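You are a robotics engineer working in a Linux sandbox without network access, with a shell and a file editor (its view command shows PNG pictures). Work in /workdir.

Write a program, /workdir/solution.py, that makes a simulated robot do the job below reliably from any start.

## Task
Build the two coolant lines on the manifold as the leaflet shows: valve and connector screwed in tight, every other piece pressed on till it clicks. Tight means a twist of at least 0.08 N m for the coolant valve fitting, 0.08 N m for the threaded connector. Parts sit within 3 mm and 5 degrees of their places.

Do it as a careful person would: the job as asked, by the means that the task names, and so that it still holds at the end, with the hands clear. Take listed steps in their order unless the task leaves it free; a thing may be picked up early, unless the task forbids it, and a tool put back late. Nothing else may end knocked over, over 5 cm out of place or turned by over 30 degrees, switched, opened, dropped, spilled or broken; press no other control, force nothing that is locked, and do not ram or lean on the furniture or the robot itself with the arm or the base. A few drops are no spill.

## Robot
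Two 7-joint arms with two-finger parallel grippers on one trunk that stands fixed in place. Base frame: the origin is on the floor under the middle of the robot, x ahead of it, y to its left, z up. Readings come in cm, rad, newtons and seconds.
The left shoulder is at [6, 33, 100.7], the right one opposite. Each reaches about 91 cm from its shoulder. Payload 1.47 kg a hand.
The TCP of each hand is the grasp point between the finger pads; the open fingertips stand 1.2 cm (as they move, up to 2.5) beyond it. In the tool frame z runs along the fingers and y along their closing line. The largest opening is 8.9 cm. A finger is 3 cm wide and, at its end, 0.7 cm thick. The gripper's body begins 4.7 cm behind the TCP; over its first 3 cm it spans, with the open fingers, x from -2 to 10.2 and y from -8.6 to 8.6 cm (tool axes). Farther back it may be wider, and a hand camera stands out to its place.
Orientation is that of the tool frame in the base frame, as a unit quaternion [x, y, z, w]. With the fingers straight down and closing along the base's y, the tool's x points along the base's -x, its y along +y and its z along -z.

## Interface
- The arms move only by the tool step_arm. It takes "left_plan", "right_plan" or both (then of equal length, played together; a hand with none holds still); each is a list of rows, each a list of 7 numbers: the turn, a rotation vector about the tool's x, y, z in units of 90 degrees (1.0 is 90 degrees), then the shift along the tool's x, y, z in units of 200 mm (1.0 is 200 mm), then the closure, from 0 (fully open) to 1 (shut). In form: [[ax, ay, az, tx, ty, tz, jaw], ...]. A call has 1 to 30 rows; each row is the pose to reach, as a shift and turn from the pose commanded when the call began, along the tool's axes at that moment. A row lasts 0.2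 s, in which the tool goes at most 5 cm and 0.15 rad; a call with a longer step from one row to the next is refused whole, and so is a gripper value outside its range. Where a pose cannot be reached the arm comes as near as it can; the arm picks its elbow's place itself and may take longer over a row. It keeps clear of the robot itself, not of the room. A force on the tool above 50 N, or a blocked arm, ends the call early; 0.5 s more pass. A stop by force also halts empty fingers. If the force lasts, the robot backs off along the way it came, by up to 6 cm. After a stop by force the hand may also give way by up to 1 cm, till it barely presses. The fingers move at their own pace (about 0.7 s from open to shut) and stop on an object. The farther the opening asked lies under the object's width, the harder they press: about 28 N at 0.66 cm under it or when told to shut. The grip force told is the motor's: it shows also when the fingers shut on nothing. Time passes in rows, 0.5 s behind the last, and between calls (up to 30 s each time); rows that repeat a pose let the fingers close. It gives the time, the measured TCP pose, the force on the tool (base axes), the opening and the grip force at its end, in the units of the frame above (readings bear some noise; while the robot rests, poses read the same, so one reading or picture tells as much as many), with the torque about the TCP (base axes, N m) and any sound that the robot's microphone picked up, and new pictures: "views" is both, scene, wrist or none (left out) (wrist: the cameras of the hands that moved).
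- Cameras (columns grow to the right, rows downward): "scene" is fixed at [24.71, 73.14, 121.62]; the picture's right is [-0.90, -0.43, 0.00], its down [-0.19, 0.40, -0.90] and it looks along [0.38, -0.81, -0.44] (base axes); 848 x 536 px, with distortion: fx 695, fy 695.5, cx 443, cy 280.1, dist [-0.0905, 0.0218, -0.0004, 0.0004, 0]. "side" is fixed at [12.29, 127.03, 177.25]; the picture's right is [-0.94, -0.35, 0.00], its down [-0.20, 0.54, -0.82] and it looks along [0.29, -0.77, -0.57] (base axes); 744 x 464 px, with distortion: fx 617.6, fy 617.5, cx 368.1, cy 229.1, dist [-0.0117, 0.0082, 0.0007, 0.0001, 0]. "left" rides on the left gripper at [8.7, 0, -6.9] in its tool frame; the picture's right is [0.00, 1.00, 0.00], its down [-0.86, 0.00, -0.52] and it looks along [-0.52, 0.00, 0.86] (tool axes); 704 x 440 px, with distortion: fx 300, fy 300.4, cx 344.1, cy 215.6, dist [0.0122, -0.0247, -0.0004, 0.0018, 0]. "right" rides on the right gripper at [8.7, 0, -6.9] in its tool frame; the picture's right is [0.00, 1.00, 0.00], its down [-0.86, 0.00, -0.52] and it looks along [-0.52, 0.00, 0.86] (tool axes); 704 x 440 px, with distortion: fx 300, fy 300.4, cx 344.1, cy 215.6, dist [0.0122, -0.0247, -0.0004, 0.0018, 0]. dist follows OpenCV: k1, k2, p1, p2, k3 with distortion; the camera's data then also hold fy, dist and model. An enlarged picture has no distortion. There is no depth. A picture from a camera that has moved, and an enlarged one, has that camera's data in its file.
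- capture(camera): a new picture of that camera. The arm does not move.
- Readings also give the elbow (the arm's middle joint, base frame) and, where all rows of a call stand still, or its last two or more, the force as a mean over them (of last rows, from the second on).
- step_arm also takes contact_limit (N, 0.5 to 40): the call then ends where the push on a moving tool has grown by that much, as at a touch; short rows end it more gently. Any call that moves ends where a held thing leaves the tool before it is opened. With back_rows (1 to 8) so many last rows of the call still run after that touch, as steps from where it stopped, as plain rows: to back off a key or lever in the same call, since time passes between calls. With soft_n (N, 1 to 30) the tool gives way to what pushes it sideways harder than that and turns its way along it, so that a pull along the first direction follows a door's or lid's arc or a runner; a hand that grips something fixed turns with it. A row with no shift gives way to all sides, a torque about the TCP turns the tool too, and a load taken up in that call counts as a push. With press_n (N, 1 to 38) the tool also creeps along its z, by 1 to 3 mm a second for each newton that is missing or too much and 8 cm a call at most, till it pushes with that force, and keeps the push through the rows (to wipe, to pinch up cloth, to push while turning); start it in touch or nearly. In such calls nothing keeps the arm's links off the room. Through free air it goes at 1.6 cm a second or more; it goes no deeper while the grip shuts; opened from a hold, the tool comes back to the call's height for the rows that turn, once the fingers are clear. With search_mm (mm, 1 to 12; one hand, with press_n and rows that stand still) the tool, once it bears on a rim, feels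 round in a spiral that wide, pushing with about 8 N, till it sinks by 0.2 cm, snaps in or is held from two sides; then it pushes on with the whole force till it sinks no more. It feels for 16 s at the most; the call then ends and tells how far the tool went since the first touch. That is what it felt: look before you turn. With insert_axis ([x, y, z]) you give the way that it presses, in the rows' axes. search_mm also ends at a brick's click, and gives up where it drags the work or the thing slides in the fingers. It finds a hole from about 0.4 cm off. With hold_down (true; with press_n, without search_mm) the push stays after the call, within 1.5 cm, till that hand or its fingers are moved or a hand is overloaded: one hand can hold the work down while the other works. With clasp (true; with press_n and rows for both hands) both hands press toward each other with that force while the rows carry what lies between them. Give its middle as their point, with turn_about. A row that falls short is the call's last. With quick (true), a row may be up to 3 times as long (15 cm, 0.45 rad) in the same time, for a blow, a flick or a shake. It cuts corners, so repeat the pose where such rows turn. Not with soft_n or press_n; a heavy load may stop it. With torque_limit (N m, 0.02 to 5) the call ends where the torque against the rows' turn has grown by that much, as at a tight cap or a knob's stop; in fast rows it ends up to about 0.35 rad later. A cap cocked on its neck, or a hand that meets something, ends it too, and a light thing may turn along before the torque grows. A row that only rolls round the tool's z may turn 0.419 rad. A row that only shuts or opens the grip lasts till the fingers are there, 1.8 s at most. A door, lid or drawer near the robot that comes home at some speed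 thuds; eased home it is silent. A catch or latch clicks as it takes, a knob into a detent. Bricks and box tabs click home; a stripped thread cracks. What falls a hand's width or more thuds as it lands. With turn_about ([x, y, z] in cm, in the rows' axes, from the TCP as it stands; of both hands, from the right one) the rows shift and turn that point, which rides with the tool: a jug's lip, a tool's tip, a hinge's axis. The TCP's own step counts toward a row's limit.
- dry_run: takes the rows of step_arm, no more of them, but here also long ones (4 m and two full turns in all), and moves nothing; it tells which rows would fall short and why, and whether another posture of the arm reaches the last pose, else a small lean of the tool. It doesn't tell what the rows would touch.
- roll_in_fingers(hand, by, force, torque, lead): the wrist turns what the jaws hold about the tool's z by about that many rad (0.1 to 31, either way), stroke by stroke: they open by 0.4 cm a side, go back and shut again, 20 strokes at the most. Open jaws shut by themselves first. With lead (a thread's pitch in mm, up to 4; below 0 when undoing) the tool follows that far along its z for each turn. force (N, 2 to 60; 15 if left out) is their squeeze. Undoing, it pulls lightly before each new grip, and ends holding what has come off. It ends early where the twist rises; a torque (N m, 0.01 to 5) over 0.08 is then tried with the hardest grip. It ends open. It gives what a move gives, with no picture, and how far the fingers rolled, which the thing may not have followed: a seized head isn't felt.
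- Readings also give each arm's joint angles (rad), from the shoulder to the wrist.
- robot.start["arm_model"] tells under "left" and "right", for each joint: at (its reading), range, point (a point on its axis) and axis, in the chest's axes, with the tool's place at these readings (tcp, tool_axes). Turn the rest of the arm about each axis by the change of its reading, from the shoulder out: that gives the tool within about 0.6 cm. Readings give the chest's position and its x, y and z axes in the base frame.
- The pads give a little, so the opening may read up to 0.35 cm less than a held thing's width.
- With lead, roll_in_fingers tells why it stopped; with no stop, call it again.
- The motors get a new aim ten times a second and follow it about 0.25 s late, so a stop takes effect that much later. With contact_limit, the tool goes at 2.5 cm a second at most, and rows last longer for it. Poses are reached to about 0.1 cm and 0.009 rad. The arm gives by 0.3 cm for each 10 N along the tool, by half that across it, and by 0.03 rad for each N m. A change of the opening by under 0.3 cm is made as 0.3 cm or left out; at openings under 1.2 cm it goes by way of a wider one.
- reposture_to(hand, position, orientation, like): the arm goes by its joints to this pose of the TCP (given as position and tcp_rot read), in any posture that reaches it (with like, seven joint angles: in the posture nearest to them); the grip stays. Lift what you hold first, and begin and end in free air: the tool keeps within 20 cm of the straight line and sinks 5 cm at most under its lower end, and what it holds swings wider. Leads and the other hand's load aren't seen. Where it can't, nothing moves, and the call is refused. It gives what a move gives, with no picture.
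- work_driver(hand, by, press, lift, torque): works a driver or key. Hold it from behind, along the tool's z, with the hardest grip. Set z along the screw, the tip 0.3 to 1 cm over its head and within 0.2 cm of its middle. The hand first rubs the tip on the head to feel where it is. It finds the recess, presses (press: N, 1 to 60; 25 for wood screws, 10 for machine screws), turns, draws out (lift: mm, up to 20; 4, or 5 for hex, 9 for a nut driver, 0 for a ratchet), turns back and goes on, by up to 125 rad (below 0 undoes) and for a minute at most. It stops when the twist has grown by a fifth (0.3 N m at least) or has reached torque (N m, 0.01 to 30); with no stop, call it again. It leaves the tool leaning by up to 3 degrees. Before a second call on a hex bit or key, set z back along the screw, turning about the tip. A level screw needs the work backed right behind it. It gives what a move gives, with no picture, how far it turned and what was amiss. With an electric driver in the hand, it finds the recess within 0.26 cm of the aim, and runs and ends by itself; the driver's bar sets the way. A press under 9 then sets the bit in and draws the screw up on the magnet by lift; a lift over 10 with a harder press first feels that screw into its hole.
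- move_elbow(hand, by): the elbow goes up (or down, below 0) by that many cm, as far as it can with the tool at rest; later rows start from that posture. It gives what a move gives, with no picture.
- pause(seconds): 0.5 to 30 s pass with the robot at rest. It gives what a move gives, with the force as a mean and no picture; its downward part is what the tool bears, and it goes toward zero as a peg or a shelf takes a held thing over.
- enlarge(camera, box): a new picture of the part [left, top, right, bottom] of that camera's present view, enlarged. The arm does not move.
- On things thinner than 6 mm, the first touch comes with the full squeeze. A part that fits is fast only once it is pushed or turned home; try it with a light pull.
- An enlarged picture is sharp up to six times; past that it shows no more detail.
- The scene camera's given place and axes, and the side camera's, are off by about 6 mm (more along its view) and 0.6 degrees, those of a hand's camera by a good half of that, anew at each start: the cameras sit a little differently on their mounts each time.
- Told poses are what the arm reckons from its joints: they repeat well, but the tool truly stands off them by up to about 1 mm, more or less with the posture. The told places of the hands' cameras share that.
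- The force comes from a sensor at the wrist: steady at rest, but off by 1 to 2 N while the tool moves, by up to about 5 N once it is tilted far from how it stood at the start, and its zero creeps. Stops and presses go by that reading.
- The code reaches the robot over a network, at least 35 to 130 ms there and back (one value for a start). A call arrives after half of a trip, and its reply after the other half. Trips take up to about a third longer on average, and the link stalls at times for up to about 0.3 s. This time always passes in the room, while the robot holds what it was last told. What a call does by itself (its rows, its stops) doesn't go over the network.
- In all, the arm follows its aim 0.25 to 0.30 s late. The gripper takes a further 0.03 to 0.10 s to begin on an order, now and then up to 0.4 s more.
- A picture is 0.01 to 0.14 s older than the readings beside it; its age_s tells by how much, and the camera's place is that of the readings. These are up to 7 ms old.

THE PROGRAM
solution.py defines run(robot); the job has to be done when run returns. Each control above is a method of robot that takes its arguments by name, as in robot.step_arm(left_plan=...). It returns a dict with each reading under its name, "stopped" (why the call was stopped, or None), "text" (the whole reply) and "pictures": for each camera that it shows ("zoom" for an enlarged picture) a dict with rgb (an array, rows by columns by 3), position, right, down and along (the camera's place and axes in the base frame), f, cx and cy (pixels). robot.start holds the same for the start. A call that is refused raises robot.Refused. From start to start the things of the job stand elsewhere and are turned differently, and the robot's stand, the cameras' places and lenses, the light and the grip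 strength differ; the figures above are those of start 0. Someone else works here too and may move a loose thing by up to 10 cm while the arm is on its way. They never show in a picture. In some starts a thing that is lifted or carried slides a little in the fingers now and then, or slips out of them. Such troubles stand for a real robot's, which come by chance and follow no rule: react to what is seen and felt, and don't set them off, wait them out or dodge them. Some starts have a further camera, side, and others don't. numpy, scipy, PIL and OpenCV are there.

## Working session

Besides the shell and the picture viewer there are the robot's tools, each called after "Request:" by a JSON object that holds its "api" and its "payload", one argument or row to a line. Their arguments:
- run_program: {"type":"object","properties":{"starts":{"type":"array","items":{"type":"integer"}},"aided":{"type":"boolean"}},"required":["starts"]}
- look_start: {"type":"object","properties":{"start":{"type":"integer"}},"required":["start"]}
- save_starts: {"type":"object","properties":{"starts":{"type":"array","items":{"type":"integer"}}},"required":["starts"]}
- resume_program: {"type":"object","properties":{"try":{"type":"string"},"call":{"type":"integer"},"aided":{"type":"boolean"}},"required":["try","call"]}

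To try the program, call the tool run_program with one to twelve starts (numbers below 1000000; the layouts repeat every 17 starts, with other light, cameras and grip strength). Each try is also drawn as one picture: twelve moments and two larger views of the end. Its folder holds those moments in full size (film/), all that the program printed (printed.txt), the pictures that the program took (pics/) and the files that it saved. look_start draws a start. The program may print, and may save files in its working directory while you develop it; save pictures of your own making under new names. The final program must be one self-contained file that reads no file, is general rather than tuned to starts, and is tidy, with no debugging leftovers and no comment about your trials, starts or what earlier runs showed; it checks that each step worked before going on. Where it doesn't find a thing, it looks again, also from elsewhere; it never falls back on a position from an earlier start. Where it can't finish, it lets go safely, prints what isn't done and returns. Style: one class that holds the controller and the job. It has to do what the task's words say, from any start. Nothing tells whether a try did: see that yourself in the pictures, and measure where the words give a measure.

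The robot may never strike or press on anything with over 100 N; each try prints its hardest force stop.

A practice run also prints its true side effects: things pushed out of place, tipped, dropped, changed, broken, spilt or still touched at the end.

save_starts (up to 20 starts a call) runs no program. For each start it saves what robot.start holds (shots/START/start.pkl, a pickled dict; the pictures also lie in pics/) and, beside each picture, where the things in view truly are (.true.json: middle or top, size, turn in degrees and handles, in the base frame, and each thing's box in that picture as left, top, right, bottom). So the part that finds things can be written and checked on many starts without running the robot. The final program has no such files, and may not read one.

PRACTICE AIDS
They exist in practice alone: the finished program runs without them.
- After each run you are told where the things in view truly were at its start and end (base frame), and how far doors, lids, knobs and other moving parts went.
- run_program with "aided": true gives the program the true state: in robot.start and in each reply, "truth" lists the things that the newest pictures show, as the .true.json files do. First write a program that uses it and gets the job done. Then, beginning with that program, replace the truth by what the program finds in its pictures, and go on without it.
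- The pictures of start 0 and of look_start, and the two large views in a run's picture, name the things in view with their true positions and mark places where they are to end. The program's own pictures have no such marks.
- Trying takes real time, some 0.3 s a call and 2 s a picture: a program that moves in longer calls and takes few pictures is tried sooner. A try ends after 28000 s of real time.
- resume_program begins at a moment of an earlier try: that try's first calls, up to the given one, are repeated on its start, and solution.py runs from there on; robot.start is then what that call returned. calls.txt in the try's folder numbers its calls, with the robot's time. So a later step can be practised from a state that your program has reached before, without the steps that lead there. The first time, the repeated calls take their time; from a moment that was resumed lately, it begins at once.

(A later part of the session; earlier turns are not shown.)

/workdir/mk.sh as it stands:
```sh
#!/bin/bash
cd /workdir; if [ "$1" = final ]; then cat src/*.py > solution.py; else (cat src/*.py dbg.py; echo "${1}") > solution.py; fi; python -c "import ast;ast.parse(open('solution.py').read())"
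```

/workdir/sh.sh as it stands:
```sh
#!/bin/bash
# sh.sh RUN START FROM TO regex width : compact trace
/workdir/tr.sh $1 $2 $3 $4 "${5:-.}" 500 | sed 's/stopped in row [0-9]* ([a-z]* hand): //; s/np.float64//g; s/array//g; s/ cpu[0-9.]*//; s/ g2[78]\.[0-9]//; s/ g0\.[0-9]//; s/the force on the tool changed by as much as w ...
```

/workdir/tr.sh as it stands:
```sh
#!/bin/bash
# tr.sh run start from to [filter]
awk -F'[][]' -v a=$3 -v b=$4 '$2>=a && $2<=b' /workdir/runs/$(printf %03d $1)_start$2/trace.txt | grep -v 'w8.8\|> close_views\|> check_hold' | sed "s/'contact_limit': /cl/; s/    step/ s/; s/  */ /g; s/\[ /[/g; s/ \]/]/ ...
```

```bash
cd /workdir && cat src/b_view.py dbg.py st.py an.py ed.py
```

```text
# ---------------------------------------------------------------- pictures

def white_of(rgb):
    """The camera's colour cast and brightness, from the grey of floor and walls and the green of the bench."""
    pixels = cv2.GaussianBlur(rgb.astype(np.float32), (0, 0), 1.5)[::4, ::4].reshape(-1, 3)
    pixels, white = pixels[pixels.mean(1) > 50], np.ones(3)
    for tolerance in (0.25, 0.12, 0.06, 0.06):
        seen = pixels / white
        grey = pixels[np.ptp(seen, axis=1) < tolerance * seen.mean(1)]
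        white = np.median(grey / grey.mean(1, keepdims=True), 0) if len(grey) else white
    seen = pixels / white
    bench = seen[is_bench(seen), 1]
    return white * np.median(bench if len(bench) else seen[:, 1]) / 100


def is_bench(rgb):
    r, g, b = np.moveaxis(rgb, -1, 0)
    return (g > 1.075 * r) & (g > 1.055 * b) & (g < 1.4 * r)


def is_teal(rgb):
    r, g, b = np.moveaxis(rgb, -1, 0)
    return (b > 1.2 * r) & (g > 1.1 * r) & (b > g) & (b < 1.35 * g)


def is_grey(rgb, darkest, lightest):
    light = rgb.mean(-1)
    return (np.ptp(rgb, axis=-1) < 0.1 * light + 3) & (light > darkest) & (light < lightest) & ~is_bench(rgb)


def project(view, points):
    seen = carry(view.to_camera, points)
    return view.centre + view.focal * seen[..., :2] / np.maximum(seen[..., 2:], 0.5)


def rays(view, pixels):
    """The directions in which pixels look, with a depth of one."""
    flat = (np.asarray(pixels, float) - view.centre) / view.focal
    return np.concatenate([flat, np.ones_like(flat[..., :1])], -1) @ view.to_camera[:3, :3]


def on_level(view, pixels, height):
    ray = rays(view, pixels)
    return view.eye + ray * (height - view.eye[2]) / np.minimum(ray[..., 2:], -1e-3)


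def sample(view, image, points):
    """An image's values where a grid of points appears in it; zero outside."""
    at = project(view, points).astype(np.float32)
    return cv2.remap(np.asarray(image, np.float32), at[..., 0], at[..., 1], cv2.INTER_LINEAR)


def mounted(view, mount):
    """Sets a view's camera from its told pose and the mount's error: a turn, a shift and a zoom."""
    camera = view.told @ pose(rot(mount[:3]), mount[3:6])
    view.eye, view.to_camera, view.focal = camera[:3, 3], inverse(camera), view.told_focal * (1 + mount[6])
    return view


def make_view(picture, white, mount, opening, bench):
    rgb, focal, centre = picture["rgb"], picture["f"], np.array([picture["cx"], picture["cy"]])
    if "dist" in picture:
        lens = np.array([[focal, 0, centre[0]], [0, focal, centre[1]], [0, 0, 1]])
        rgb = cv2.undistort(rgb, lens, np.array(picture["dist"], float))
    axes = rot(rot_vector(np.array([picture["right"], picture["down"], picture["along"]]).T))
    view = mounted(Record(rgb=(rgb / white).astype(np.float32), told=inverse(bench) @ pose(axes, picture["position"]),
                          told_focal=focal, centre=centre, paints={}), mount)
    view.soft = cv2.GaussianBlur(view.rgb, (0, 0), 0.9)
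    hidden = np.zeros(rgb.shape[:2], np.uint8)
    side, tip = opening / 2, fingertip(opening)
    for sign in (1, -1):
        for low, high in (((-1.8, side - 0.25, tip - 4.5), (1.8, side + 1.5, tip + 0.3)),
                          ((-1.8, side - 0.25, -5), (1.8, side + 3.5, tip - 3.7))):
            corners = carry(view.told @ inverse(CAMERA), np.array(list(product(*zip(low, high)))) * [1, sign, 1])
            cv2.fillConvexPoly(hidden, cv2.convexHull(project(view, corners).astype(np.int32)), 1)
    view.open = hidden == 0
    return view


# ---------------------------------------------------------------- the manifold

BASE_HALF, BASE_TOP = (3.5, 7.0), 1.2
BLOCK_HALF, BLOCK_TOP = (1.7, 5.5), 3.6
INLET_REACH = 3.9
PORTS, PORT_RADIUS = np.array([(0, 3.6, BLOCK_TOP), (0, -3.6, BLOCK_TOP)]), 0.68
SCREWS = np.array([(x, y, 1.25) for x in (-2.7, 2.7) for y in (-6.1, 6.1)])


def find_manifold(views, near=None):
    """The bench frame that best shows a steel block on a teal base on the green bench, and how well it does.

    With a frame given as near, that one is only made more exact.
    """
    def outline(half, height):
        points = box_points((-half[0], -half[1], -9), (half[0], half[1], 9), 1.5)
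        return points[points[:, 2] == 0] + height * Z

    marks = [box_points((-1.3, -5.1, BLOCK_TOP), (1.3, 5.1, BLOCK_TOP), 1.5), outline((3.0, 6.6), BASE_TOP),
             outline((4.4, 7.9), 0)]
    maps = [[cv2.GaussianBlur((mask & view.open).astype(np.float32), (0, 0), 1)
             for mask in (is_grey(view.soft, 85, 300), is_teal(view.soft), is_bench(view.soft))] for view in views]

    def best_of(frames):
        score = 1.0
        for i, points in enumerate(marks):
            points = carry(frames, points)
            score = score * (sum(sample(view, images[i], points).mean(1) for view, images in zip(views, maps))
                             / (sum(sample(view, view.open, points).mean(1) for view in views) + 0.3)) ** (1 / 3)
        return score.max(), frames[score.argmax()]

    found = [] if near is None else [best_of(near[None])]
    for view, (steel, teal, _) in zip(views, maps if near is None else ()):
        spots = np.argwhere((steel[::3, ::3] > 0.8) & (cv2.blur(teal, (41, 41))[::3, ::3] > 0.12))[:, ::-1] * 3
        spots = spots[::len(spots) // 200 + 1]
        for height in np.arange(61, 90, 4.0) if len(spots) else ():
            places = on_level(view, spots, height + BLOCK_TOP) - BLOCK_TOP * Z
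            headings = np.arctan2(places[:, 1], places[:, 0]) + np.radians(np.arange(-80, 81, 10))[:, None]
            found.append(best_of(pose(rot_z(headings), places).reshape(-1, 4, 4)))
    if not found:
        return None, 0.0
    score, best = max(found, key=lambda entry: entry[0])
    steps = np.array(list(product(range(-2, 3), range(-2, 3), range(-2, 3), (-1, 0, 1))))
    for size in (1.6, 0.8, 0.4, 0.2):
        score, best = best_of(pose(rot_z(0.07 * size * steps[:, 3]) @ best[:3, :3], best[:3, 3] + size * steps[:, :3]))
    return best, score


def find_marks(view, bench, reach):
    """The manifold's screws and ports in a view, as pairs of a bench-frame point and a pixel."""
    step = 0.035
    ticks = step * np.arange(-int((reach + 0.9) / step), int((reach + 0.9) / step) + 1)
    patch = np.stack(np.meshgrid(ticks, ticks, [0.0]), -1)[:, :, 0]
    radius = np.hypot(*np.meshgrid(*[step * np.arange(-24, 25)] * 2))
    screw = np.interp(radius, [0.19, 0.25, 0.42, 0.48], [-0.5, 1, 1, 0])[7:-7, 7:-7].astype(np.float32)
    rim = np.exp(-((radius - PORT_RADIUS) / 0.05) ** 2).astype(np.float32)
    marks = []
    for point in np.vstack([SCREWS, PORTS]):
        grid = carry(bench, point + patch)
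        image = sample(view, view.rgb.mean(-1), grid)
        if point[2] == BLOCK_TOP:
            image = cv2.GaussianBlur(image, (0, 0), 0.8)
            image = np.minimum(np.hypot(*np.gradient(image)), 4).astype(np.float32)
        template = rim if point[2] == BLOCK_TOP else screw
        match = cv2.matchTemplate(image, template, cv2.TM_CCOEFF_NORMED)
        _, best, _, (column, row) = cv2.minMaxLoc(match)
        place = grid[row + len(template) // 2, column + len(template) // 2]
        if best > (0.4 if point[2] == BLOCK_TOP else 0.72) and sample(view, view.open, place[None, None])[0, 0] > 0.9:
            marks.append((point, project(view, place)))
    return marks


def calibrate(views, bench):
    """The bench frame and the error of the camera's mount that agree with all views, and how many marks do."""
    def unpack(values):
        return bench @ pose(rot_z(values[3]), values[:3]), values[4:]

    def misses(values, marks):
        frame, mount = unpack(values)
        out = []
        for view, seen in zip(views, marks):
            mounted(view, mount)
            for point, pixel in seen:
                point = carry(frame, point)
                out.append((project(view, point) - pixel) * length(point - view.eye) / view.focal)
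        return np.concatenate([*out, mount * [3, 3, 3, 0.1, 0.1, 0.1, 5]])

    values = np.zeros(11)
    for reach in (1.4, 0.4):
        marks = [find_marks(view, unpack(values)[0], reach) for view in views]
        for scale in (0.3, 0.05):
            values = least_squares(misses, values, args=(marks,), loss="cauchy", f_scale=scale, x_scale="jac").x
        left = length(misses(values, marks)[:-7].reshape(-1, 2))
    return *unpack(values), int((left < 0.12).sum())



# ---- development harness
import pickle,time,traceback
STOP=None; TRIES=6; RESUME=None; EXP=None
import io,zlib
_SH={x.name:x for x in(VALVE,CONNECTOR,SHORT_HOSE,LONG_HOSE,BRANCH,ROUND_NOZZLE,FLAT_NOZZLE)}
_KEYS=('white','mount','bench','opening','aim','hands','active','ends','lane','resting','steps','loose','held','ground','clicks','state','idle')
class _P(pickle.Pickler):
    def persistent_id(s,o):
        if o is Record: return 'Record'
        return o.name if isinstance(o,Record) and hasattr(o,'skin') else None
class _U(pickle.Unpickler):
    def persistent_load(s,n): return Record if n=='Record' else _SH[n]
def _save(s):
    d={k:getattr(s,k) for k in _KEYS}; d['state']={k:v for k,v in d['state'].items() if k not in('pictures','text')}
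    b=io.BytesIO(); _P(b).dump(d); return zlib.compress(b.getvalue(),1)
def _load(s,b):
    for k,v in _U(io.BytesIO(zlib.decompress(b))).load().items(): setattr(s,k,v)
    s.remap()

def _wrap(s,name,show=None):
    f=getattr(s,name)
    def g(*a,**k):
        t=time.process_time(); d=' '.join(x.shape.name if hasattr(x,'shape') and hasattr(x.shape,'name') else x for x in a if isinstance(x,str) or isinstance(x,Record))
        s.LOG(f"> {name} {d}"); s.tag.append(name)
        if name not in('close_views','handy_places'): s.STATES[s.N[0]]=_save(s)
        try: r=f(*a,**k)
        finally: s.tag.pop()
        if show: s.LOG(f"< {name} {d} {show(r)} cpu{time.process_time()-t:.1f}")
        return r
    setattr(s,name,g)
def run(robot):
    np.set_printoptions(precision=2,suppress=True,linewidth=200)
    if RESUME: robot.start['pictures']={h:robot.capture(camera=h)['pictures'][h] for h in HANDS}
    s=CoolantLines(robot); pics=[]; lines=[]; s.tag=['top']; N=[0]; snaps=[]
    s.STATES={}; s.N=N
    s.LOG=lambda m: lines.append(f"[{N[0]}] {m}")
    raw=s.call
    def call(c,**k):
        N[0]+=1
        try: r=raw(c,**k)
        except Setback:
            s.LOG(f"refused {c} {k} from {s.joints(k.get('hand','left'))}"); raise
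        h=k.get('hand') or k.get('camera') or ('left' if 'left_plan' in k else 'right')
        if c=='enlarge':
            p=dict(r['pictures']['zoom']); p['rgb']=cv2.imencode('.jpg',p['rgb'][:,:,::-1],[1,97,cv2.IMWRITE_JPEG_SAMPLING_FACTOR,0x111111])[1]
            p.update(hand=h,tag='/'.join(s.tag[1:]),w=s.width(h),bench=s.bench[h],mount=s.mount[h],white=s.white[h],n=N[0],tool=s.tool(h),truth=r.get('truth'),
                     parts=[(q.shape.name,q.frame.copy()) for q in s.loose+s.built()],held=s.held and (s.held.part.shape.name,s.held.pose.copy())); pics.append(p)
        elif c!='reposture_to' or r['stopped']:
            ex=[l for l in r['text'].splitlines() if not l.startswith(('left','right','clock','chest'))]
            s.LOG(f"   {c[:4]} {h[0]} { {a:b for a,b in k.items() if a in('contact_limit','press_n','search_mm','torque_limit')} or ''} p{s.tool(h)[:3,3]} F{np.array(r[h+'_ft_force'])@s.bench[h][:3,:3]} Tz{r[h+'_ft_torque'][2]} w{s.width(h)} g{r[h+'_gripper_force']} {' '.join(ex).replace('the force on the tool changed by as much as was asked','TOUCH').split('; the commanded pose')[0][:230]} {' '.join(l for l in ex if 'heard' in l)}")
        return r
    s.call=call
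    rr=s.rows
    def rows(h,steps,**o):
        r=rr(h,steps,**o); e=inverse(s.bench[h])@s.aim[h]; lines[-1]+=f" aim-p{(e-s.tool(h))[:3,3]} n{len(steps)} q{s.joints(h)}"; return r
    s.rows=rows
    ga=s.go_along
    def go_along(h,way):
        k=len(lines); ok=ga(h,way); lines[k:]=[f"[{N[0]}]    go {h[0]} n{len(way)} {'' if ok else 'STRAYED'} p{s.tool(h)[:3,3]} q{s.joints(h)} dq{abs(s.joints(h)-way[-1]).max():.2f}"]; return ok
    s.go_along=go_along
    be=s.bring_elbow
    def bring_elbow(h,J):
        k=len(lines); z=s.state[h+'_elbow'][2]; p=s.tool(h); be(h,J)
        if len(lines)>k: lines[k:]=[f"[{N[0]}]    elbow {s.state[h+'_elbow'][2]-z:.1f} moved{length((p-s.tool(h))[:3,3]):.2f} q{s.joints(h)} dq{abs(s.joints(h)-J).max():.2f}"]
    s.bring_elbow=bring_elbow
    P=lambda p: p and f"{p.hand} merit{p.merit:.2f} val{p.value:.2f} w{p.width:.2f} d{p.depth:.2f} z{p.tool[:3,2]} axis{p.held[:3,2]} foot{p.held[:3,3]}"
    for n in('take','relocate','lay_down','set_on','screw_in','tighten','turn_in_port','press_on','recover','close_views','carry_out'): _wrap(s,n)
    _wrap(s,'calibrate_hand',lambda r:[(h,s.bench[h][:3,3]) for h in s.hands])
    def sv(r): snaps.append((s.ground,[(q.shape.name,q.frame.copy()) for q in s.loose],dict(s.bench),s.lane,list(s.hands))); return [(q.shape.name[:3],round(q.score,2)) for q in s.loose]
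    _wrap(s,'survey',sv); _wrap(s,'handy_places',lambda r:[(a,round(b,1)) for a,b in r])
    _wrap(s,'check_hold',lambda r:f"axis{s.held.pose[:3,2]} x{s.held.pose[:3,0]} foot{s.held.pose[:3,3]}")
    _wrap(s,'examine',lambda r:{k:round(float(v),3) for k,v in vars(r).items()})
    for n in('fitting_pinch','moving_pinch'):
        def mk(f,n=n):
            def g(*a):
                r=f(*a)
                if s.tag[-1]!='handy_places': s.LOG(f"  {n} {P(r)}")
                return r
            return g
        setattr(s,n,mk(getattr(s,n)))
    import builtins
    globals()['print']=lambda *a:(s.LOG('!! '+' '.join(map(str,a))),builtins.print(f'[{N[0]}]',*a))
    globals()['ATTEMPTS']=TRIES
    if STOP is not None:
        class Halt(BaseException): pass
        f=s.carry_out
        def co(step):
            if s.steps.index(step)>=STOP: raise Halt()
            f(step)
        s.carry_out=co
    try:
        if RESUME:
            import base64
            _load(s,base64.b64decode(RESUME[1])); N[0]=RESUME[0]
            if EXP: EXP(s,robot)
            else: s.build(); s.withdraw()
        else: s.run()
    except BaseException as e:
        if type(e).__name__!='Halt': builtins.print(traceback.format_exc()[-900:])
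    builtins.print('calls',N[0],'clock',round(s.state['clock']),'cpu',round(time.process_time()))
    open('trace.txt','w').write('\n'.join(lines)); pickle.dump(dict(pics=pics,snaps=snaps,states=s.STATES),open('log.pkl','wb'))
from an import *
exec(open('dbg.py').read())
def load(run,s,n):
    c=CoolantLines(Mock(start(s%17),globals())); _load(c,log(run,s)['states'][n]); return c
from dev import *
exec(src('src/[a-f]*.py')); exec(src('src/g*.py'))
ALLS=[VALVE,CONNECTOR,SHORT_HOSE,LONG_HOSE,BRANCH,ROUND_NOZZLE,ROUND_NOZZLE,FLAT_NOZZLE]; SH={s.name:s for s in ALLS}
def V(p):
    q=dict(p); q['rgb']=cv2.imdecode(p['rgb'],1)[:,:,::-1]; v=make_view(q,p['white'],p['mount'],p['w'],p['bench']); v.p=p; return v
def parts_of(L): return [Record(shape=SH[n],frame=f) for n,f in L]
def hshow(H):
    im=cv2.applyColorMap((np.sqrt(np.clip(H,0,12)/12)*255).astype(np.uint8),cv2.COLORMAP_TURBO); im[H<0]=0
    return im[70:280][::-1,::-1]
def draw(v,parts=None):
    im=np.clip(v.rgb*1.6,0,255).astype(np.uint8)[:,:,::-1].copy()
    if parts is None:
        parts=parts_of(v.p['parts'])
        if v.p['held']: parts.append(Record(shape=SH[v.p['held'][0]],frame=v.p['tool']@v.p['held'][1]))
    for p in parts:
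        for cc in cv2.findContours(covered(v,[p]),cv2.RETR_LIST,1)[0]: cv2.polylines(im,[cc],True,(255,255,255),1)
    return im
def show(run,s,idx,cols=3,w=500):
    P=log(run,s)['pics']; mont([draw(V(P[i])) for i in idx],cols,w,labels=[f"{i} c{P[i]['n']} {P[i]['tag'][-28:]}" for i in idx])
def listing(run,s):
    print(' '.join(f"{i}:c{p['n']}:{p['tag'].split('/')[-1][:6]}" for i,p in enumerate(log(run,s)['pics']) if p['tag'] not in('survey','calibrate_hand')))
if __name__=='__main__':
    a=sys.argv
    if len(a)==3: listing(int(a[1]),int(a[2]))
    else: show(int(a[1]),int(a[2]),eval(a[3]),*map(int,a[4:]))
def sub(f,a,b):
    import glob
    f=glob.glob(f'/workdir/src/{f}*.py')[0]; s=open(f).read(); assert s.count(a)==1,(f,s.count(a),a); open(f,'w').write(s.replace(a,b))
def between(f,a,b,new):
    import glob
    f=glob.glob(f'/workdir/src/{f}*.py')[0]; s=open(f).read(); i=s.index(a); j=s.index(b,i); open(f,'w').write(s[:i]+new+s[j:])
```

```bash
cd /workdir && ./mk.sh 'TRIES=3'
```

```text
(no output)
```

Request:
{"api": "run_program", "payload": {
  "starts": [2,0,1]
}}

```text
start 2: the program ran to its end; ended at 1288 s after 659 calls; force stops 0; side effects: none; picture: runs/039_start2/film.png
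truly, at the start (base frame, cm): coolant valve fitting middle [74.0, 21.5, 72.9], turned -178.0 degrees; threaded connector middle [56.1, -3.8, 73.0], turned -156.0 degrees; short hose piece middle [62.5, -9.6, 73.0], turned -134.0 degrees; two-way branch middle [67.1, 5.6, 73.2], turned -179.0 degrees; round nozzle middle [50.4, -7.4, 72.8], turned -168.0 degrees; round nozzle middle [60.7, -21.9, 73.8], turned 33.0 degrees; long hose piece middle [74.2, -14.6, 73.0], turned -159.0 degrees; flat nozzle middle [71.9, -7.4, 72.8], turned 49.0 degrees; knurled chuck nut middle [58.2, 36.7, 74.3], turned -90.0 degrees; hose board middle [62.0, 22.7, 73.0], turned -90.0 degrees; depth stop middle [64.8, 36.7, 74.5], turned -90.0 degrees; chuck parts board middle [64.0, 36.7, 73.2], turned -90.0 degrees; long steel blank middle [70.6, 36.7, 77.2], turned -90.0 degrees; hose board middle [60.0, -20.5, 73.0], turned -93.0 degrees
truly, at the end (base frame, cm): coolant valve fitting middle [61.5, 3.9, 77.4], turned -107.0 degrees; threaded connector middle [62.0, -3.4, 76.5], turned 75.0 degrees; short hose piece middle [62.0, -3.4, 79.6], turned 151.0 degrees; two-way branch middle [67.1, 5.6, 73.2], turned -179.0 degrees; round nozzle middle [50.4, -7.4, 72.8], turned -168.0 degrees; round nozzle middle [60.7, -21.9, 73.8], turned 33.0 degrees; long hose piece middle [74.2, -14.6, 73.0], turned -159.0 degrees; flat nozzle middle [73.2, 12.1, 72.8], turned 89.0 degrees; knurled chuck nut middle [58.2, 36.7, 74.3], turned -90.0 degrees; door middle [-5.0, -57.2, 99.9], turned to -0.0 degrees (shut 0.0, open 100.0); spares box middle [62.0, -37.8, 74.2], turned 4.0 degrees; spares box middle [63.0, -46.8, 74.2], turned -3.0 degrees; depth stop middle [64.8, 36.7, 74.5],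 turned -90.0 degrees
truly, parts that move: door turns from 0 (shut) to 100 (open) degrees: 0 at the start, 0 to 0 on the way, -0 at the end
[531] Setback: the branch cannot be taken in a way that fits.
[603] Setback: the arm does not take the posture.
[656] Setback: the fingers cannot get at the branch.
[659] Not done: branch, round nozzle, round nozzle, long hose, flat nozzle
calls 659 clock 1288 cpu 88

start 0: the program ran to its end; ended at 229 s after 74 calls; force stops 0; side effects: none; picture: runs/039_start0/film.png
truly, at the start (base frame, cm): coolant valve fitting middle [52.1, 17.0, 72.9], turned -149.0 degrees; threaded connector middle [61.8, -3.1, 73.0], turned 103.0 degrees; short hose piece middle [60.2, -6.9, 73.0], turned 15.0 degrees; two-way branch middle [63.4, 23.3, 73.9], turned 179.0 degrees; round nozzle middle [68.2, 15.7, 72.8], turned -95.0 degrees; round nozzle middle [60.0, 14.8, 72.8], turned 27.0 degrees; long hose piece middle [74.7, 11.9, 73.0], turned 12.0 degrees; flat nozzle middle [54.9, 10.9, 72.8], turned -21.0 degrees; hose board middle [62.0, -17.3, 73.0], turned -90.0 degrees; hose board middle [64.1, 27.7, 73.0], turned -92.0 degrees; knurled chuck nut middle [58.2, 41.7, 74.3], turned -90.0 degrees; spares box middle [62.0, -32.8, 74.2], turned 4.0 degrees; depth stop middle [64.8, 41.7, 74.5], turned -90.0 degrees; chuck parts board middle [64.0, 41.7, 73.2], turned -90.0 degrees; long steel blank middle [70.6, 41.7, 77.2], turned -90.0 degrees; spares box middle [63.0, -41.8, 74.2], turned -3.0 degrees
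truly, at the end (base frame, cm): coolant valve fitting middle [52.1, 17.0, 72.9], turned -149.0 degrees; threaded connector middle [61.8, -3.1, 73.0], turned 103.0 degrees; short hose piece middle [60.2, -6.9, 73.0], turned 15.0 degrees; two-way branch middle [63.4, 23.3, 73.9], turned 179.0 degrees; round nozzle middle [68.2, 15.7, 72.8], turned -95.0 degrees; round nozzle middle [60.0, 14.8, 72.8], turned 27.0 degrees; long hose piece middle [74.7, 11.9, 73.0], turned 12.0 degrees; flat nozzle middle [54.9, 10.9, 72.8], turned -21.0 degrees; hose board middle [62.0, -17.3, 73.0], turned -90.0 degrees; spares box middle [62.0, -32.8, 74.2], turned 4.0 degrees; spares box middle [75.0, -33.3, 74.2], turned -2.0 degrees; spares box middle [63.0, -41.8, 74.2], turned -3.0 degrees; knurled chuck nut middle [58.2, 41.7, 74.3], turned -90.0 degrees; coolant line leaflet middle [86.4, 6.0, 86.7], turned -90.0 degrees; spares box middle [75.5, -42.0, 74.2], turned 3.0 degrees; depth stop middle [64.8, 41.7, 74.5], turned -90.0 degrees
[40] Setback: the arm does not take the posture.
[47] Setback: the arm does not take the posture.
[54] Setback: the arm does not take the posture.
[60] Setback: the arm does not take the posture.
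[67] Setback: the arm does not take the posture.
[74] Setback: the arm does not take the posture.
[74] Not done: valve, connector, short hose, branch, round nozzle, round nozzle, long hose, flat nozzle
calls 74 clock 229 cpu 130

start 1: the program ran to its end; ended at 127 s after 70 calls; force stops 0; side effects: none; picture: runs/039_start1/film.png
truly, at the start (base frame, cm): coolant valve fitting middle [56.3, 18.9, 72.9], turned -36.0 degrees; threaded connector middle [57.2, -4.4, 73.0], turned 69.0 degrees; short hose piece middle [73.4, 11.2, 73.0], turned 24.0 degrees; two-way branch middle [80.6, 18.2, 72.9], turned 7.0 degrees; round nozzle middle [61.5, 3.9, 72.8], turned 82.0 degrees; round nozzle middle [57.5, -20.4, 72.8], turned 177.0 degrees; long hose piece middle [66.8, -5.8, 73.0], turned -60.0 degrees; flat nozzle middle [61.0, 10.2, 72.8], turned 169.0 degrees; hose board middle [68.5, -18.3, 73.0], turned -105.0 degrees; spares box middle [67.0, -32.8, 74.2], turned 4.0 degrees; knurled chuck nut middle [63.2, 41.7, 74.3], turned -90.0 degrees; hose board middle [66.6, 27.1, 73.0], turned -96.0 degrees; spares box middle [68.0, -41.8, 74.2], turned -3.0 degrees
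truly, at the end (base frame, cm): coolant valve fitting middle [56.3, 18.9, 72.9], turned -36.0 degrees; threaded connector middle [57.2, -4.4, 73.0], turned 69.0 degrees; short hose piece middle [73.4, 11.2, 73.0], turned 24.0 degrees; two-way branch middle [80.6, 18.2, 72.9], turned 7.0 degrees; round nozzle middle [61.5, 3.9, 72.8], turned 82.0 degrees; round nozzle middle [57.5, -20.4, 72.8], turned 177.0 degrees; long hose piece middle [66.8, -5.8, 73.0], turned -60.0 degrees; flat nozzle middle [61.0, 10.2, 72.8], turned 169.0 degrees; hose board middle [68.5, -18.3, 73.0], turned -105.0 degrees; spares box middle [67.0, -32.8, 74.2], turned 4.0 degrees; spares box middle [80.0, -33.3, 74.2], turned -2.0 degrees; spares box middle [68.0, -41.8, 74.2], turned -3.0 degrees; coolant line leaflet middle [93.5, 5.0, 86.7], turned -90.0 degrees; knurled chuck nut middle [63.2, 41.7, 74.3], turned -90.0 degrees; spares box middle [80.5, -42.0, 74.2], turned 3.0 degrees
[36] Setback: the arm does not take the posture.
[43] Setback: the arm does not take the posture.
[50] Setback: the arm does not take the posture.
[56] Setback: the arm does not take the posture.
[63] Setback: the arm does not take the posture.
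[70] Setback: the arm does not take the posture.
[70] Not done: valve, connector, short hose, branch, round nozzle, round nozzle, long hose, flat nozzle
calls 70 clock 127 cpu 45
```

```bash
cd /workdir && ./sh.sh 39 0 0 60 . 220 | head -70; echo; ./sh.sh 39 1 0 45 . 220 | head -50
```

```text
[0] > calibrate_hand right
[4] go l n43 p[-31.33 36.08 30.95] q[-0.11 -0.77 -0.14 2.5 -0.1 1.41 1.3] dq0.01
[8] go r n15 p[0.31 -3.66 11.26] q[0.59 0.82 -0.07 1.24 0.05 1.08 -1.15] dq0.02
[12] go r n28 p[-8.39 -5.89 15.54] q[0.66 0.37 -0.33 2.08 -1.63 -0.31 -2.49] dq0.05
[13] elbow -0.2 moved0.06 q[0.76 0.39 -0.43 2.08 -1.61 -0.35 -2.49] dq0.22
[16] go r n20 p[-7.19 7.35 15.45] q[1.02 0.85 -0.11 1.2 -0.65 1.24 -2.02] dq0.08
[20] go r n38 p[-2.53 2.6 11.17] q[0.93 0.93 -0.49 1.14 0.43 1.17 1.23] dq0.01
[21] elbow 0.7 moved0.07 q[0.84 0.89 -0.33 1.15 0.28 1.13 1.29] dq0.26
[24] go r n24 p[-8.42 5.87 15.44] q[1.08 0.77 -0.19 1.33 -0.62 1.18 -0.44] dq0.03
[27] go r n14 p[1.16 -2.52 11.49] q[0.24 0.68 0.36 1.66 -0.3 0.51 -2.34] dq0.02
[31] go r n35 p[-9.16 7.68 13.99] q[1.44 0.96 -0.74 1.3 -0.13 1.09 1.71] dq0.03
[32] elbow 1.5 moved0.03 q[1.29 0.88 -0.49 1.29 -0.36 1.12 1.82] dq0.20
[33] < calibrate_hand right [('right', ([62. , 5.15, 71.96]))]
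[33] > calibrate_hand left
[35] go r n13 p[-8.96 -19.09 27.] q[0.7 0.12 -0.34 1.84 0.04 1.19 0.35] dq0.02
[36] go r n1 p[-8.95 -19.1 27.] q[0.7 0.12 -0.34 1.84 0.04 1.19 0.36] dq0.00
[37] go r n1 p[-8.95 -19.1 27.] q[0.7 0.12 -0.34 1.84 0.04 1.19 0.36] dq0.00
[38] go r n1 p[-8.95 -19.1 26.99] q[0.7 0.12 -0.34 1.84 0.04 1.19 0.36] dq0.00
[39] go r n1 p[-8.95 -19.1 26.99] q[0.7 0.12 -0.34 1.84 0.04 1.19 0.36] dq0.00
[40] go r n1 p[-8.95 -19.1 26.99] q[0.7 0.12 -0.34 1.84 0.04 1.19 0.36] dq0.00
[40] !! Setback: the arm does not take the posture.
[41] > calibrate_hand left
[42] go r n1 p[-8.99 -19.11 27.04] q[0.7 0.12 -0.34 1.84 0.04 1.19 0.36] dq0.00
[43] go r n1 p[-9. -19.11 27.] q[0.7 0.12 -0.34 1.84 0.04 1.19 0.36] dq0.00
[44] go r n1 p[-9. -19.11 27.] q[0.7 0.12 -0.34 1.84 0.04 1.19 0.36] dq0.00
[45] go r n1 p[-9. -19.11 27.] q[0.7 0.12 -0.34 1.84 0.04 1.19 0.36] dq0.00
[46] go r n1 p[-9. -19.11 27.] q[0.7 0.12 -0.34 1.84 0.04 1.19 0.36] dq0.00
[47] go r n1 p[-9. -19.11 27.] q[0.7 0.12 -0.34 1.84 0.04 1.19 0.36] dq0.00
[47] !! Setback: the arm does not take the posture.
[48] > calibrate_hand left
[49] go r n1 p[-8.99 -19.12 27.01] q[0.7 0.12 -0.33 1.84 0.04 1.19 0.36] dq0.00
[50] go r n1 p[-8.99 -19.12 27.05] q[0.7 0.12 -0.33 1.84 0.04 1.19 0.36] dq0.00
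[51] go r n1 p[-8.99 -19.13 27.05] q[0.7 0.12 -0.33 1.84 0.04 1.19 0.36] dq0.00
[52] go r n1 p[-8.99 -19.12 27.05] q[0.7 0.12 -0.33 1.84 0.04 1.19 0.36] dq0.00
[53] go r n1 p[-8.99 -19.12 27.05] q[0.7 0.12 -0.33 1.84 0.04 1.19 0.36] dq0.00
[54] go r n1 p[-8.99 -19.13 27.05] q[0.7 0.12 -0.33 1.84 0.04 1.19 0.36] dq0.00
[54] !! Setback: the arm does not take the posture.
[55] go r n1 p[-8.99 -19.12 27.05] q[0.7 0.12 -0.33 1.84 0.04 1.19 0.36] dq0.00
[56] go r n1 p[-8.99 -19.12 27.05] q[0.7 0.12 -0.33 1.84 0.04 1.19 0.36] dq0.00
[57] go r n1 p[-8.99 -19.13 27.05] q[0.7 0.12 -0.33 1.84 0.04 1.19 0.36] dq0.00
[58] go r n1 p[-8.99 -19.12 27.05] q[0.7 0.12 -0.33 1.84 0.04 1.19 0.36] dq0.00
[59] go r n1 p[-8.99 -19.12 27.05] q[0.7 0.12 -0.33 1.84 0.04 1.19 0.36] dq0.00
[60] go r n1 p[-8.99 -19.12 27.05] q[0.7 0.12 -0.33 1.84 0.04 1.19 0.36] dq0.00
[60] !! Setback: the arm does not take the posture.

[0] > calibrate_hand right
[4] go l n43 p[-36.53 34.49 31.03] q[-0.65 -0.79 0.24 2.51 0.18 1.42 1.] dq0.01
[8] go r n24 p[-5.34 -4.57 17.3] q[0.83 0.48 -0.32 1.77 0.34 0.58 -0.35] dq0.01
[12] go r n28 p[-2.65 -1.76 11.32] q[0.44 0.65 0.02 1.85 -0.82 -0.08 -2.41] dq0.04
[15] go r n13 p[-2.39 2.07 11.32] q[0.99 1.04 -0.36 1.04 -0.44 1.1 -1.4] dq0.01
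[17] go r n8 p[-0.04 -4.97 10.64] q[0.44 0.7 0.07 1.61 0.04 0.49 -1.79] dq0.02
[20] go r n15 p[-9.2 5.98 14.8] q[1.27 1. -0.62 1.12 -0.2 1.16 0.13] dq0.00
[21] elbow 0.6 moved0.04 q[1.2 0.97 -0.49 1.12 -0.32 1.18 0.19] dq0.16
[24] go r n19 p[-4.7 1.25 10.58] q[0.99 0.74 -0.43 1.61 0.48 0.54 1.34] dq0.02
[25] elbow 0.3 moved0.06 q[0.92 0.72 -0.35 1.61 0.37 0.52 1.4] dq0.24
[27] go r n8 p[-9.17 7.73 13.94] q[1.26 1.09 -0.65 0.99 -0.14 1.21 1.69] dq0.01
[28] elbow 0.8 moved0.06 q[1.19 1.05 -0.5 0.99 -0.29 1.23 1.75] dq0.14
[29] < calibrate_hand right [('right', ([67.04, 5.18, 72.]))]
[29] > calibrate_hand left
[31] go r n13 p[-8.99 -19.12 26.93] q[0.77 -0.01 -0.38 2.16 -0.36 0.56 0.66] dq0.03
[32] go r n1 p[-8.96 -19.11 26.96] q[0.78 -0.01 -0.38 2.16 -0.36 0.56 0.66] dq0.01
[33] go r n1 p[-8.96 -19.11 26.96] q[0.78 -0.01 -0.38 2.16 -0.36 0.56 0.66] dq0.01
[34] go r n1 p[-8.96 -19.11 26.96] q[0.78 -0.01 -0.38 2.16 -0.36 0.56 0.66] dq0.01
[35] go r n1 p[-8.96 -19.11 26.96] q[0.78 -0.01 -0.38 2.16 -0.36 0.56 0.66] dq0.01
[36] go r n1 p[-8.96 -19.11 26.96] q[0.78 -0.01 -0.38 2.16 -0.36 0.56 0.66] dq0.01
[36] !! Setback: the arm does not take the posture.
[37] > calibrate_hand left
[38] go r n1 p[-9.04 -19.16 27.] q[0.77 -0.01 -0.38 2.16 -0.36 0.56 0.66] dq0.01
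[39] go r n1 p[-9.04 -19.15 27.01] q[0.77 -0.01 -0.38 2.16 -0.36 0.56 0.66] dq0.01
[40] go r n1 p[-9.04 -19.15 27.01] q[0.77 -0.01 -0.38 2.16 -0.36 0.56 0.66] dq0.01
[41] go r n1 p[-9.04 -19.15 27.01] q[0.77 -0.01 -0.38 2.16 -0.36 0.56 0.66] dq0.01
[42] go r n1 p[-9.04 -19.15 27.01] q[0.77 -0.01 -0.38 2.16 -0.36 0.56 0.66] dq0.01
[43] go r n1 p[-9.04 -19.15 27.01] q[0.77 -0.01 -0.38 2.16 -0.36 0.56 0.66] dq0.01
[43] !! Setback: the arm does not take the posture.
[44] > calibrate_hand left
[45] go r n1 p[-9.04 -19.18 27.03] q[0.77 -0.01 -0.38 2.16 -0.36 0.56 0.66] dq0.01
```

```bash
cd /workdir && ./sh.sh 39 2 0 700 '^\[[0-9]*\] (>|<|!!| [a-z]*_pinch|   roll)' 200 | grep -v close_views | head -150
```

```text
[0] > calibrate_hand right
[33] < calibrate_hand right [('right', ([62.02, 0.25, 71.97]))]
[33] > calibrate_hand left
[64] < calibrate_hand left [('right', ([62.02, 0.25, 71.97])), ('left', ([62.01, 0.22, 71.96]))]
[64] > survey 
[110] < survey [('bra', 0.91), ('fla', 0.89), ('rou', 0.96), ('rou', 0.92), ('val', 0.82), ('con', 0.86), ('lon', 0.81), ('sho', 0.78)]
[110] > carry_out valve
[110] > take valve
[130] < check_hold axis[0.99 0. -0.17] x[-0.16 -0.4 -0.9] foot[-2.95 0.5 2.29]
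[130] > set_on valve
[135] < check_hold axis[0.98 0. -0.18] x[-0.16 -0.4 -0.9] foot[-3.08 0.24 2.21]
[145] > examine valve
[152] < examine valve {'score': 0.546, 'aside': 0.133, 'high': 0.515, 'tilt': 0.023, 'twist': -1.946}
[152] > turn_in_port valve
[163] > examine valve
[173] < examine valve {'score': 0.557, 'aside': 0.034, 'high': 0.538, 'tilt': 0.009, 'twist': 0.019}
[173] > screw_in valve
[186] > tighten valve
[211] > tighten valve
[221] > examine valve
[228] < examine valve {'score': 0.535, 'aside': 0.019, 'high': 0.111, 'tilt': 0.011, 'twist': -0.219}
[228] > examine valve
[235] < examine valve {'score': 0.706, 'aside': 0.077, 'high': 0.132, 'tilt': 0.029, 'twist': 2.975}
[235] > carry_out connector
[235] > take connector
[242] > relocate connector
[242] > handy_places connector
[242] < handy_places connector [(([-0., 22., 1.]), (0.0)), (([-0., 22., 1.]), (3.1)), (([-0., 22., 1.]), (1.6)), (([-0., 22., 1.]), (4.7))]
[242] > take connector
[258] < check_hold axis[0. -1. -0.] x[-1. -0. 0.04] foot[0.96 1.8 1.67]
[258] > lay_down 
[265] > take connector
[284] < check_hold axis[0.98 -0. -0.19] x[-0. -1. -0.01] foot[-2.41 0. 2.42]
[284] > set_on connector
[288] < check_hold axis[0.98 -0. -0.19] x[-0. -1. -0.01] foot[-2.41 0. 2.42]
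[293] > examine connector
[302] < examine connector {'score': 0.596, 'aside': 0.081, 'high': 0.473, 'tilt': 0.01, 'twist': 2.86}
[302] > screw_in connector
[314] > tighten connector
[337] > examine connector
[343] < examine connector {'score': 0.627, 'aside': 0.027, 'high': 0.03, 'tilt': 0.017, 'twist': 2.88}
[343] > carry_out short hose
[343] > relocate flat nozzle
[343] > handy_places flat nozzle
[343] < handy_places flat nozzle [(([11.2, 11.8, 0.]), (0.0)), (([11.2, 11.8, 0.]), (3.1)), (([11.2, 11.8, 0.]), (1.6)), (([11.2, 11.8, 0.]), (4.7))]
[343] > take flat nozzle
[362] < check_hold axis[0.71 0. 0.7] x[0. -1. 0.] foot[-0.45 0. 1.73]
[362] > lay_down 
[367] > take short hose
[391] < check_hold axis[0.98 0. -0.18] x[-0.01 -1. -0.05] foot[-1.41 -0. 2.14]
[391] > set_on short hose
[396] < check_hold axis[0.98 0. -0.18] x[-0.01 -1. -0.05] foot[-1.41 -0. 2.14]
[406] > examine short hose
[413] < examine short hose {'score': 0.682, 'aside': 0.027, 'high': 0.175, 'tilt': 0.001, 'twist': -2.309}
[413] > press_on short hose
[426] > examine short hose
[435] < examine short hose {'score': 0.575, 'aside': 0.05, 'high': 0.087, 'tilt': 0.003, 'twist': -2.286}
[435] > carry_out branch
[435] > take branch
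[435] > relocate branch
[435] > handy_places branch
[435] < handy_places branch [(([10.2, -7.6, 0.]), (1.6)), (([10.2, -7.6, 0.]), (4.7)), (([10.2, -7.6, 0.]), (2.4)), (([10.2, -7.6, 0.]), (3.9))]
[435] > take branch
[435] > relocate flat nozzle
[435] > handy_places flat nozzle
[435] < handy_places flat nozzle [(([11.2, 11.8, 0.]), (0.0)), (([11.2, 11.8, 0.]), (3.1)), (([11.2, 11.8, 0.]), (1.6)), (([11.2, 11.8, 0.]), (4.7))]
[435] > take flat nozzle
[456] < check_hold axis[0.35 -0. 0.94] x[0. -1. -0.] foot[-0.99 0. 1.32]
[456] > lay_down 
[461] > take branch
[461] > relocate branch
[461] > handy_places branch
[461] < handy_places branch [(([10.2, -7.6, 0.]), (1.6)), (([10.2, -7.6, 0.]), (4.7)), (([10.2, -7.6, 0.]), (2.4)), (([10.2, -7.6, 0.]), (3.9))]
[461] > take branch
[461] > relocate flat nozzle
[461] > handy_places flat nozzle
[461] < handy_places flat nozzle [(([11.2, 11.8, 0.]), (0.0)), (([11.2, 11.8, 0.]), (3.1)), (([11.2, 11.8, 0.]), (1.6)), (([11.2, 11.8, 0.]), (4.7))]
[461] > take flat nozzle
[483] < check_hold axis[0.35 -0. 0.94] x[0. -1. -0.] foot[-0.99 0. 1.35]
[483] > lay_down 
[488] > take branch
[488] > relocate branch
[488] > handy_places branch
[488] < handy_places branch [(([10.2, -7.6, 0.]), (1.6)), (([10.2, -7.6, 0.]), (4.7)), (([10.2, -7.6, 0.]), (2.4)), (([10.2, -7.6, 0.]), (3.9))]
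[488] > take branch
[488] > relocate flat nozzle
[488] > handy_places flat nozzle
[488] < handy_places flat nozzle [(([11.2, 11.8, 0.]), (0.0)), (([11.2, 11.8, 0.]), (3.1)), (([11.2, 11.8, 0.]), (1.6)), (([11.2, 11.8, 0.]), (4.7))]
[488] > take flat nozzle
[504] < check_hold axis[0.36 -0. 0.93] x[0. -1. -0.] foot[-1.03 0. 1.35]
[504] > lay_down 
[509] > take branch
[509] > relocate branch
[509] > handy_places branch
[509] < handy_places branch [(([10.2, -7.6, 0.]), (1.6)), (([10.2, -7.6, 0.]), (4.7)), (([10.2, -7.6, 0.]), (2.4)), (([10.2, -7.6, 0.]), (3.9))]
[509] > take branch
[509] > relocate flat nozzle
[509] > handy_places flat nozzle
[509] < handy_places flat nozzle [(([11.2, 11.8, 0.]), (0.0)), (([11.2, 11.8, 0.]), (3.1)), (([11.2, 11.8, 0.]), (1.6)), (([11.2, 11.8, 0.]), (4.7))]
[509] > take flat nozzle
[526] < check_hold axis[0.35 -0. 0.93] x[0. -1. -0.] foot[-1.07 0. 1.39]
[526] > lay_down 
[531] !! Setback: the branch cannot be taken in a way that fits.
[531] > recover 
[532] > survey 
[590] < survey [('bra', 0.88), ('fla', 0.92), ('rou', 0.94), ('rou', 0.9), ('lon', 0.86)]
[590] > carry_out branch
[590] > take branch
[590] > relocate branch
[590] > handy_places branch
[590] < handy_places branch [(([9.8, -7.8, 0.]), (3.1)), (([9.8, -7.8, 0.]), (4.7)), (([9.8, -7.8, 0.]), (0.8)), (([9.8, -7.8, 0.]), (2.4))]
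[590] > take branch
[590] > relocate flat nozzle
[590] > handy_places flat nozzle
[590] < handy_places flat nozzle [(([11.2, 12. , 0.]), (0.0)), (([11.2, 12. , 0.]), (3.1)), (([11.2, 12. , 0.]), (1.6)), (([11.2, 12. , 0.]), (4.7))]
[590] > take flat nozzle
[603] !! Setback: the arm does not take the posture.
[603] > recover 
[604] > survey 
[656] < survey [('rou', 0.94), ('rou', 0.74), ('bra', 0.6), ('fla', 0.44), ('lon', 0.85)]
[656] > carry_out branch
[656] > take branch
[656] > relocate branch
[656] > handy_places branch
[656] < handy_places branch [(([9.8, -7.8, 0.]), (0.0)), (([9.8, -7.8, 0.]), (3.1)), (([9.8, -7.8, 0.]), (1.6)), (([9.8, -7.8, 0.]), (4.7))]
[656] > take branch
[656] !! Setback: the fingers cannot get at the branch.
[659] !! Not done: branch, round nozzle, round nozzle, long hose, flat nozzle
```

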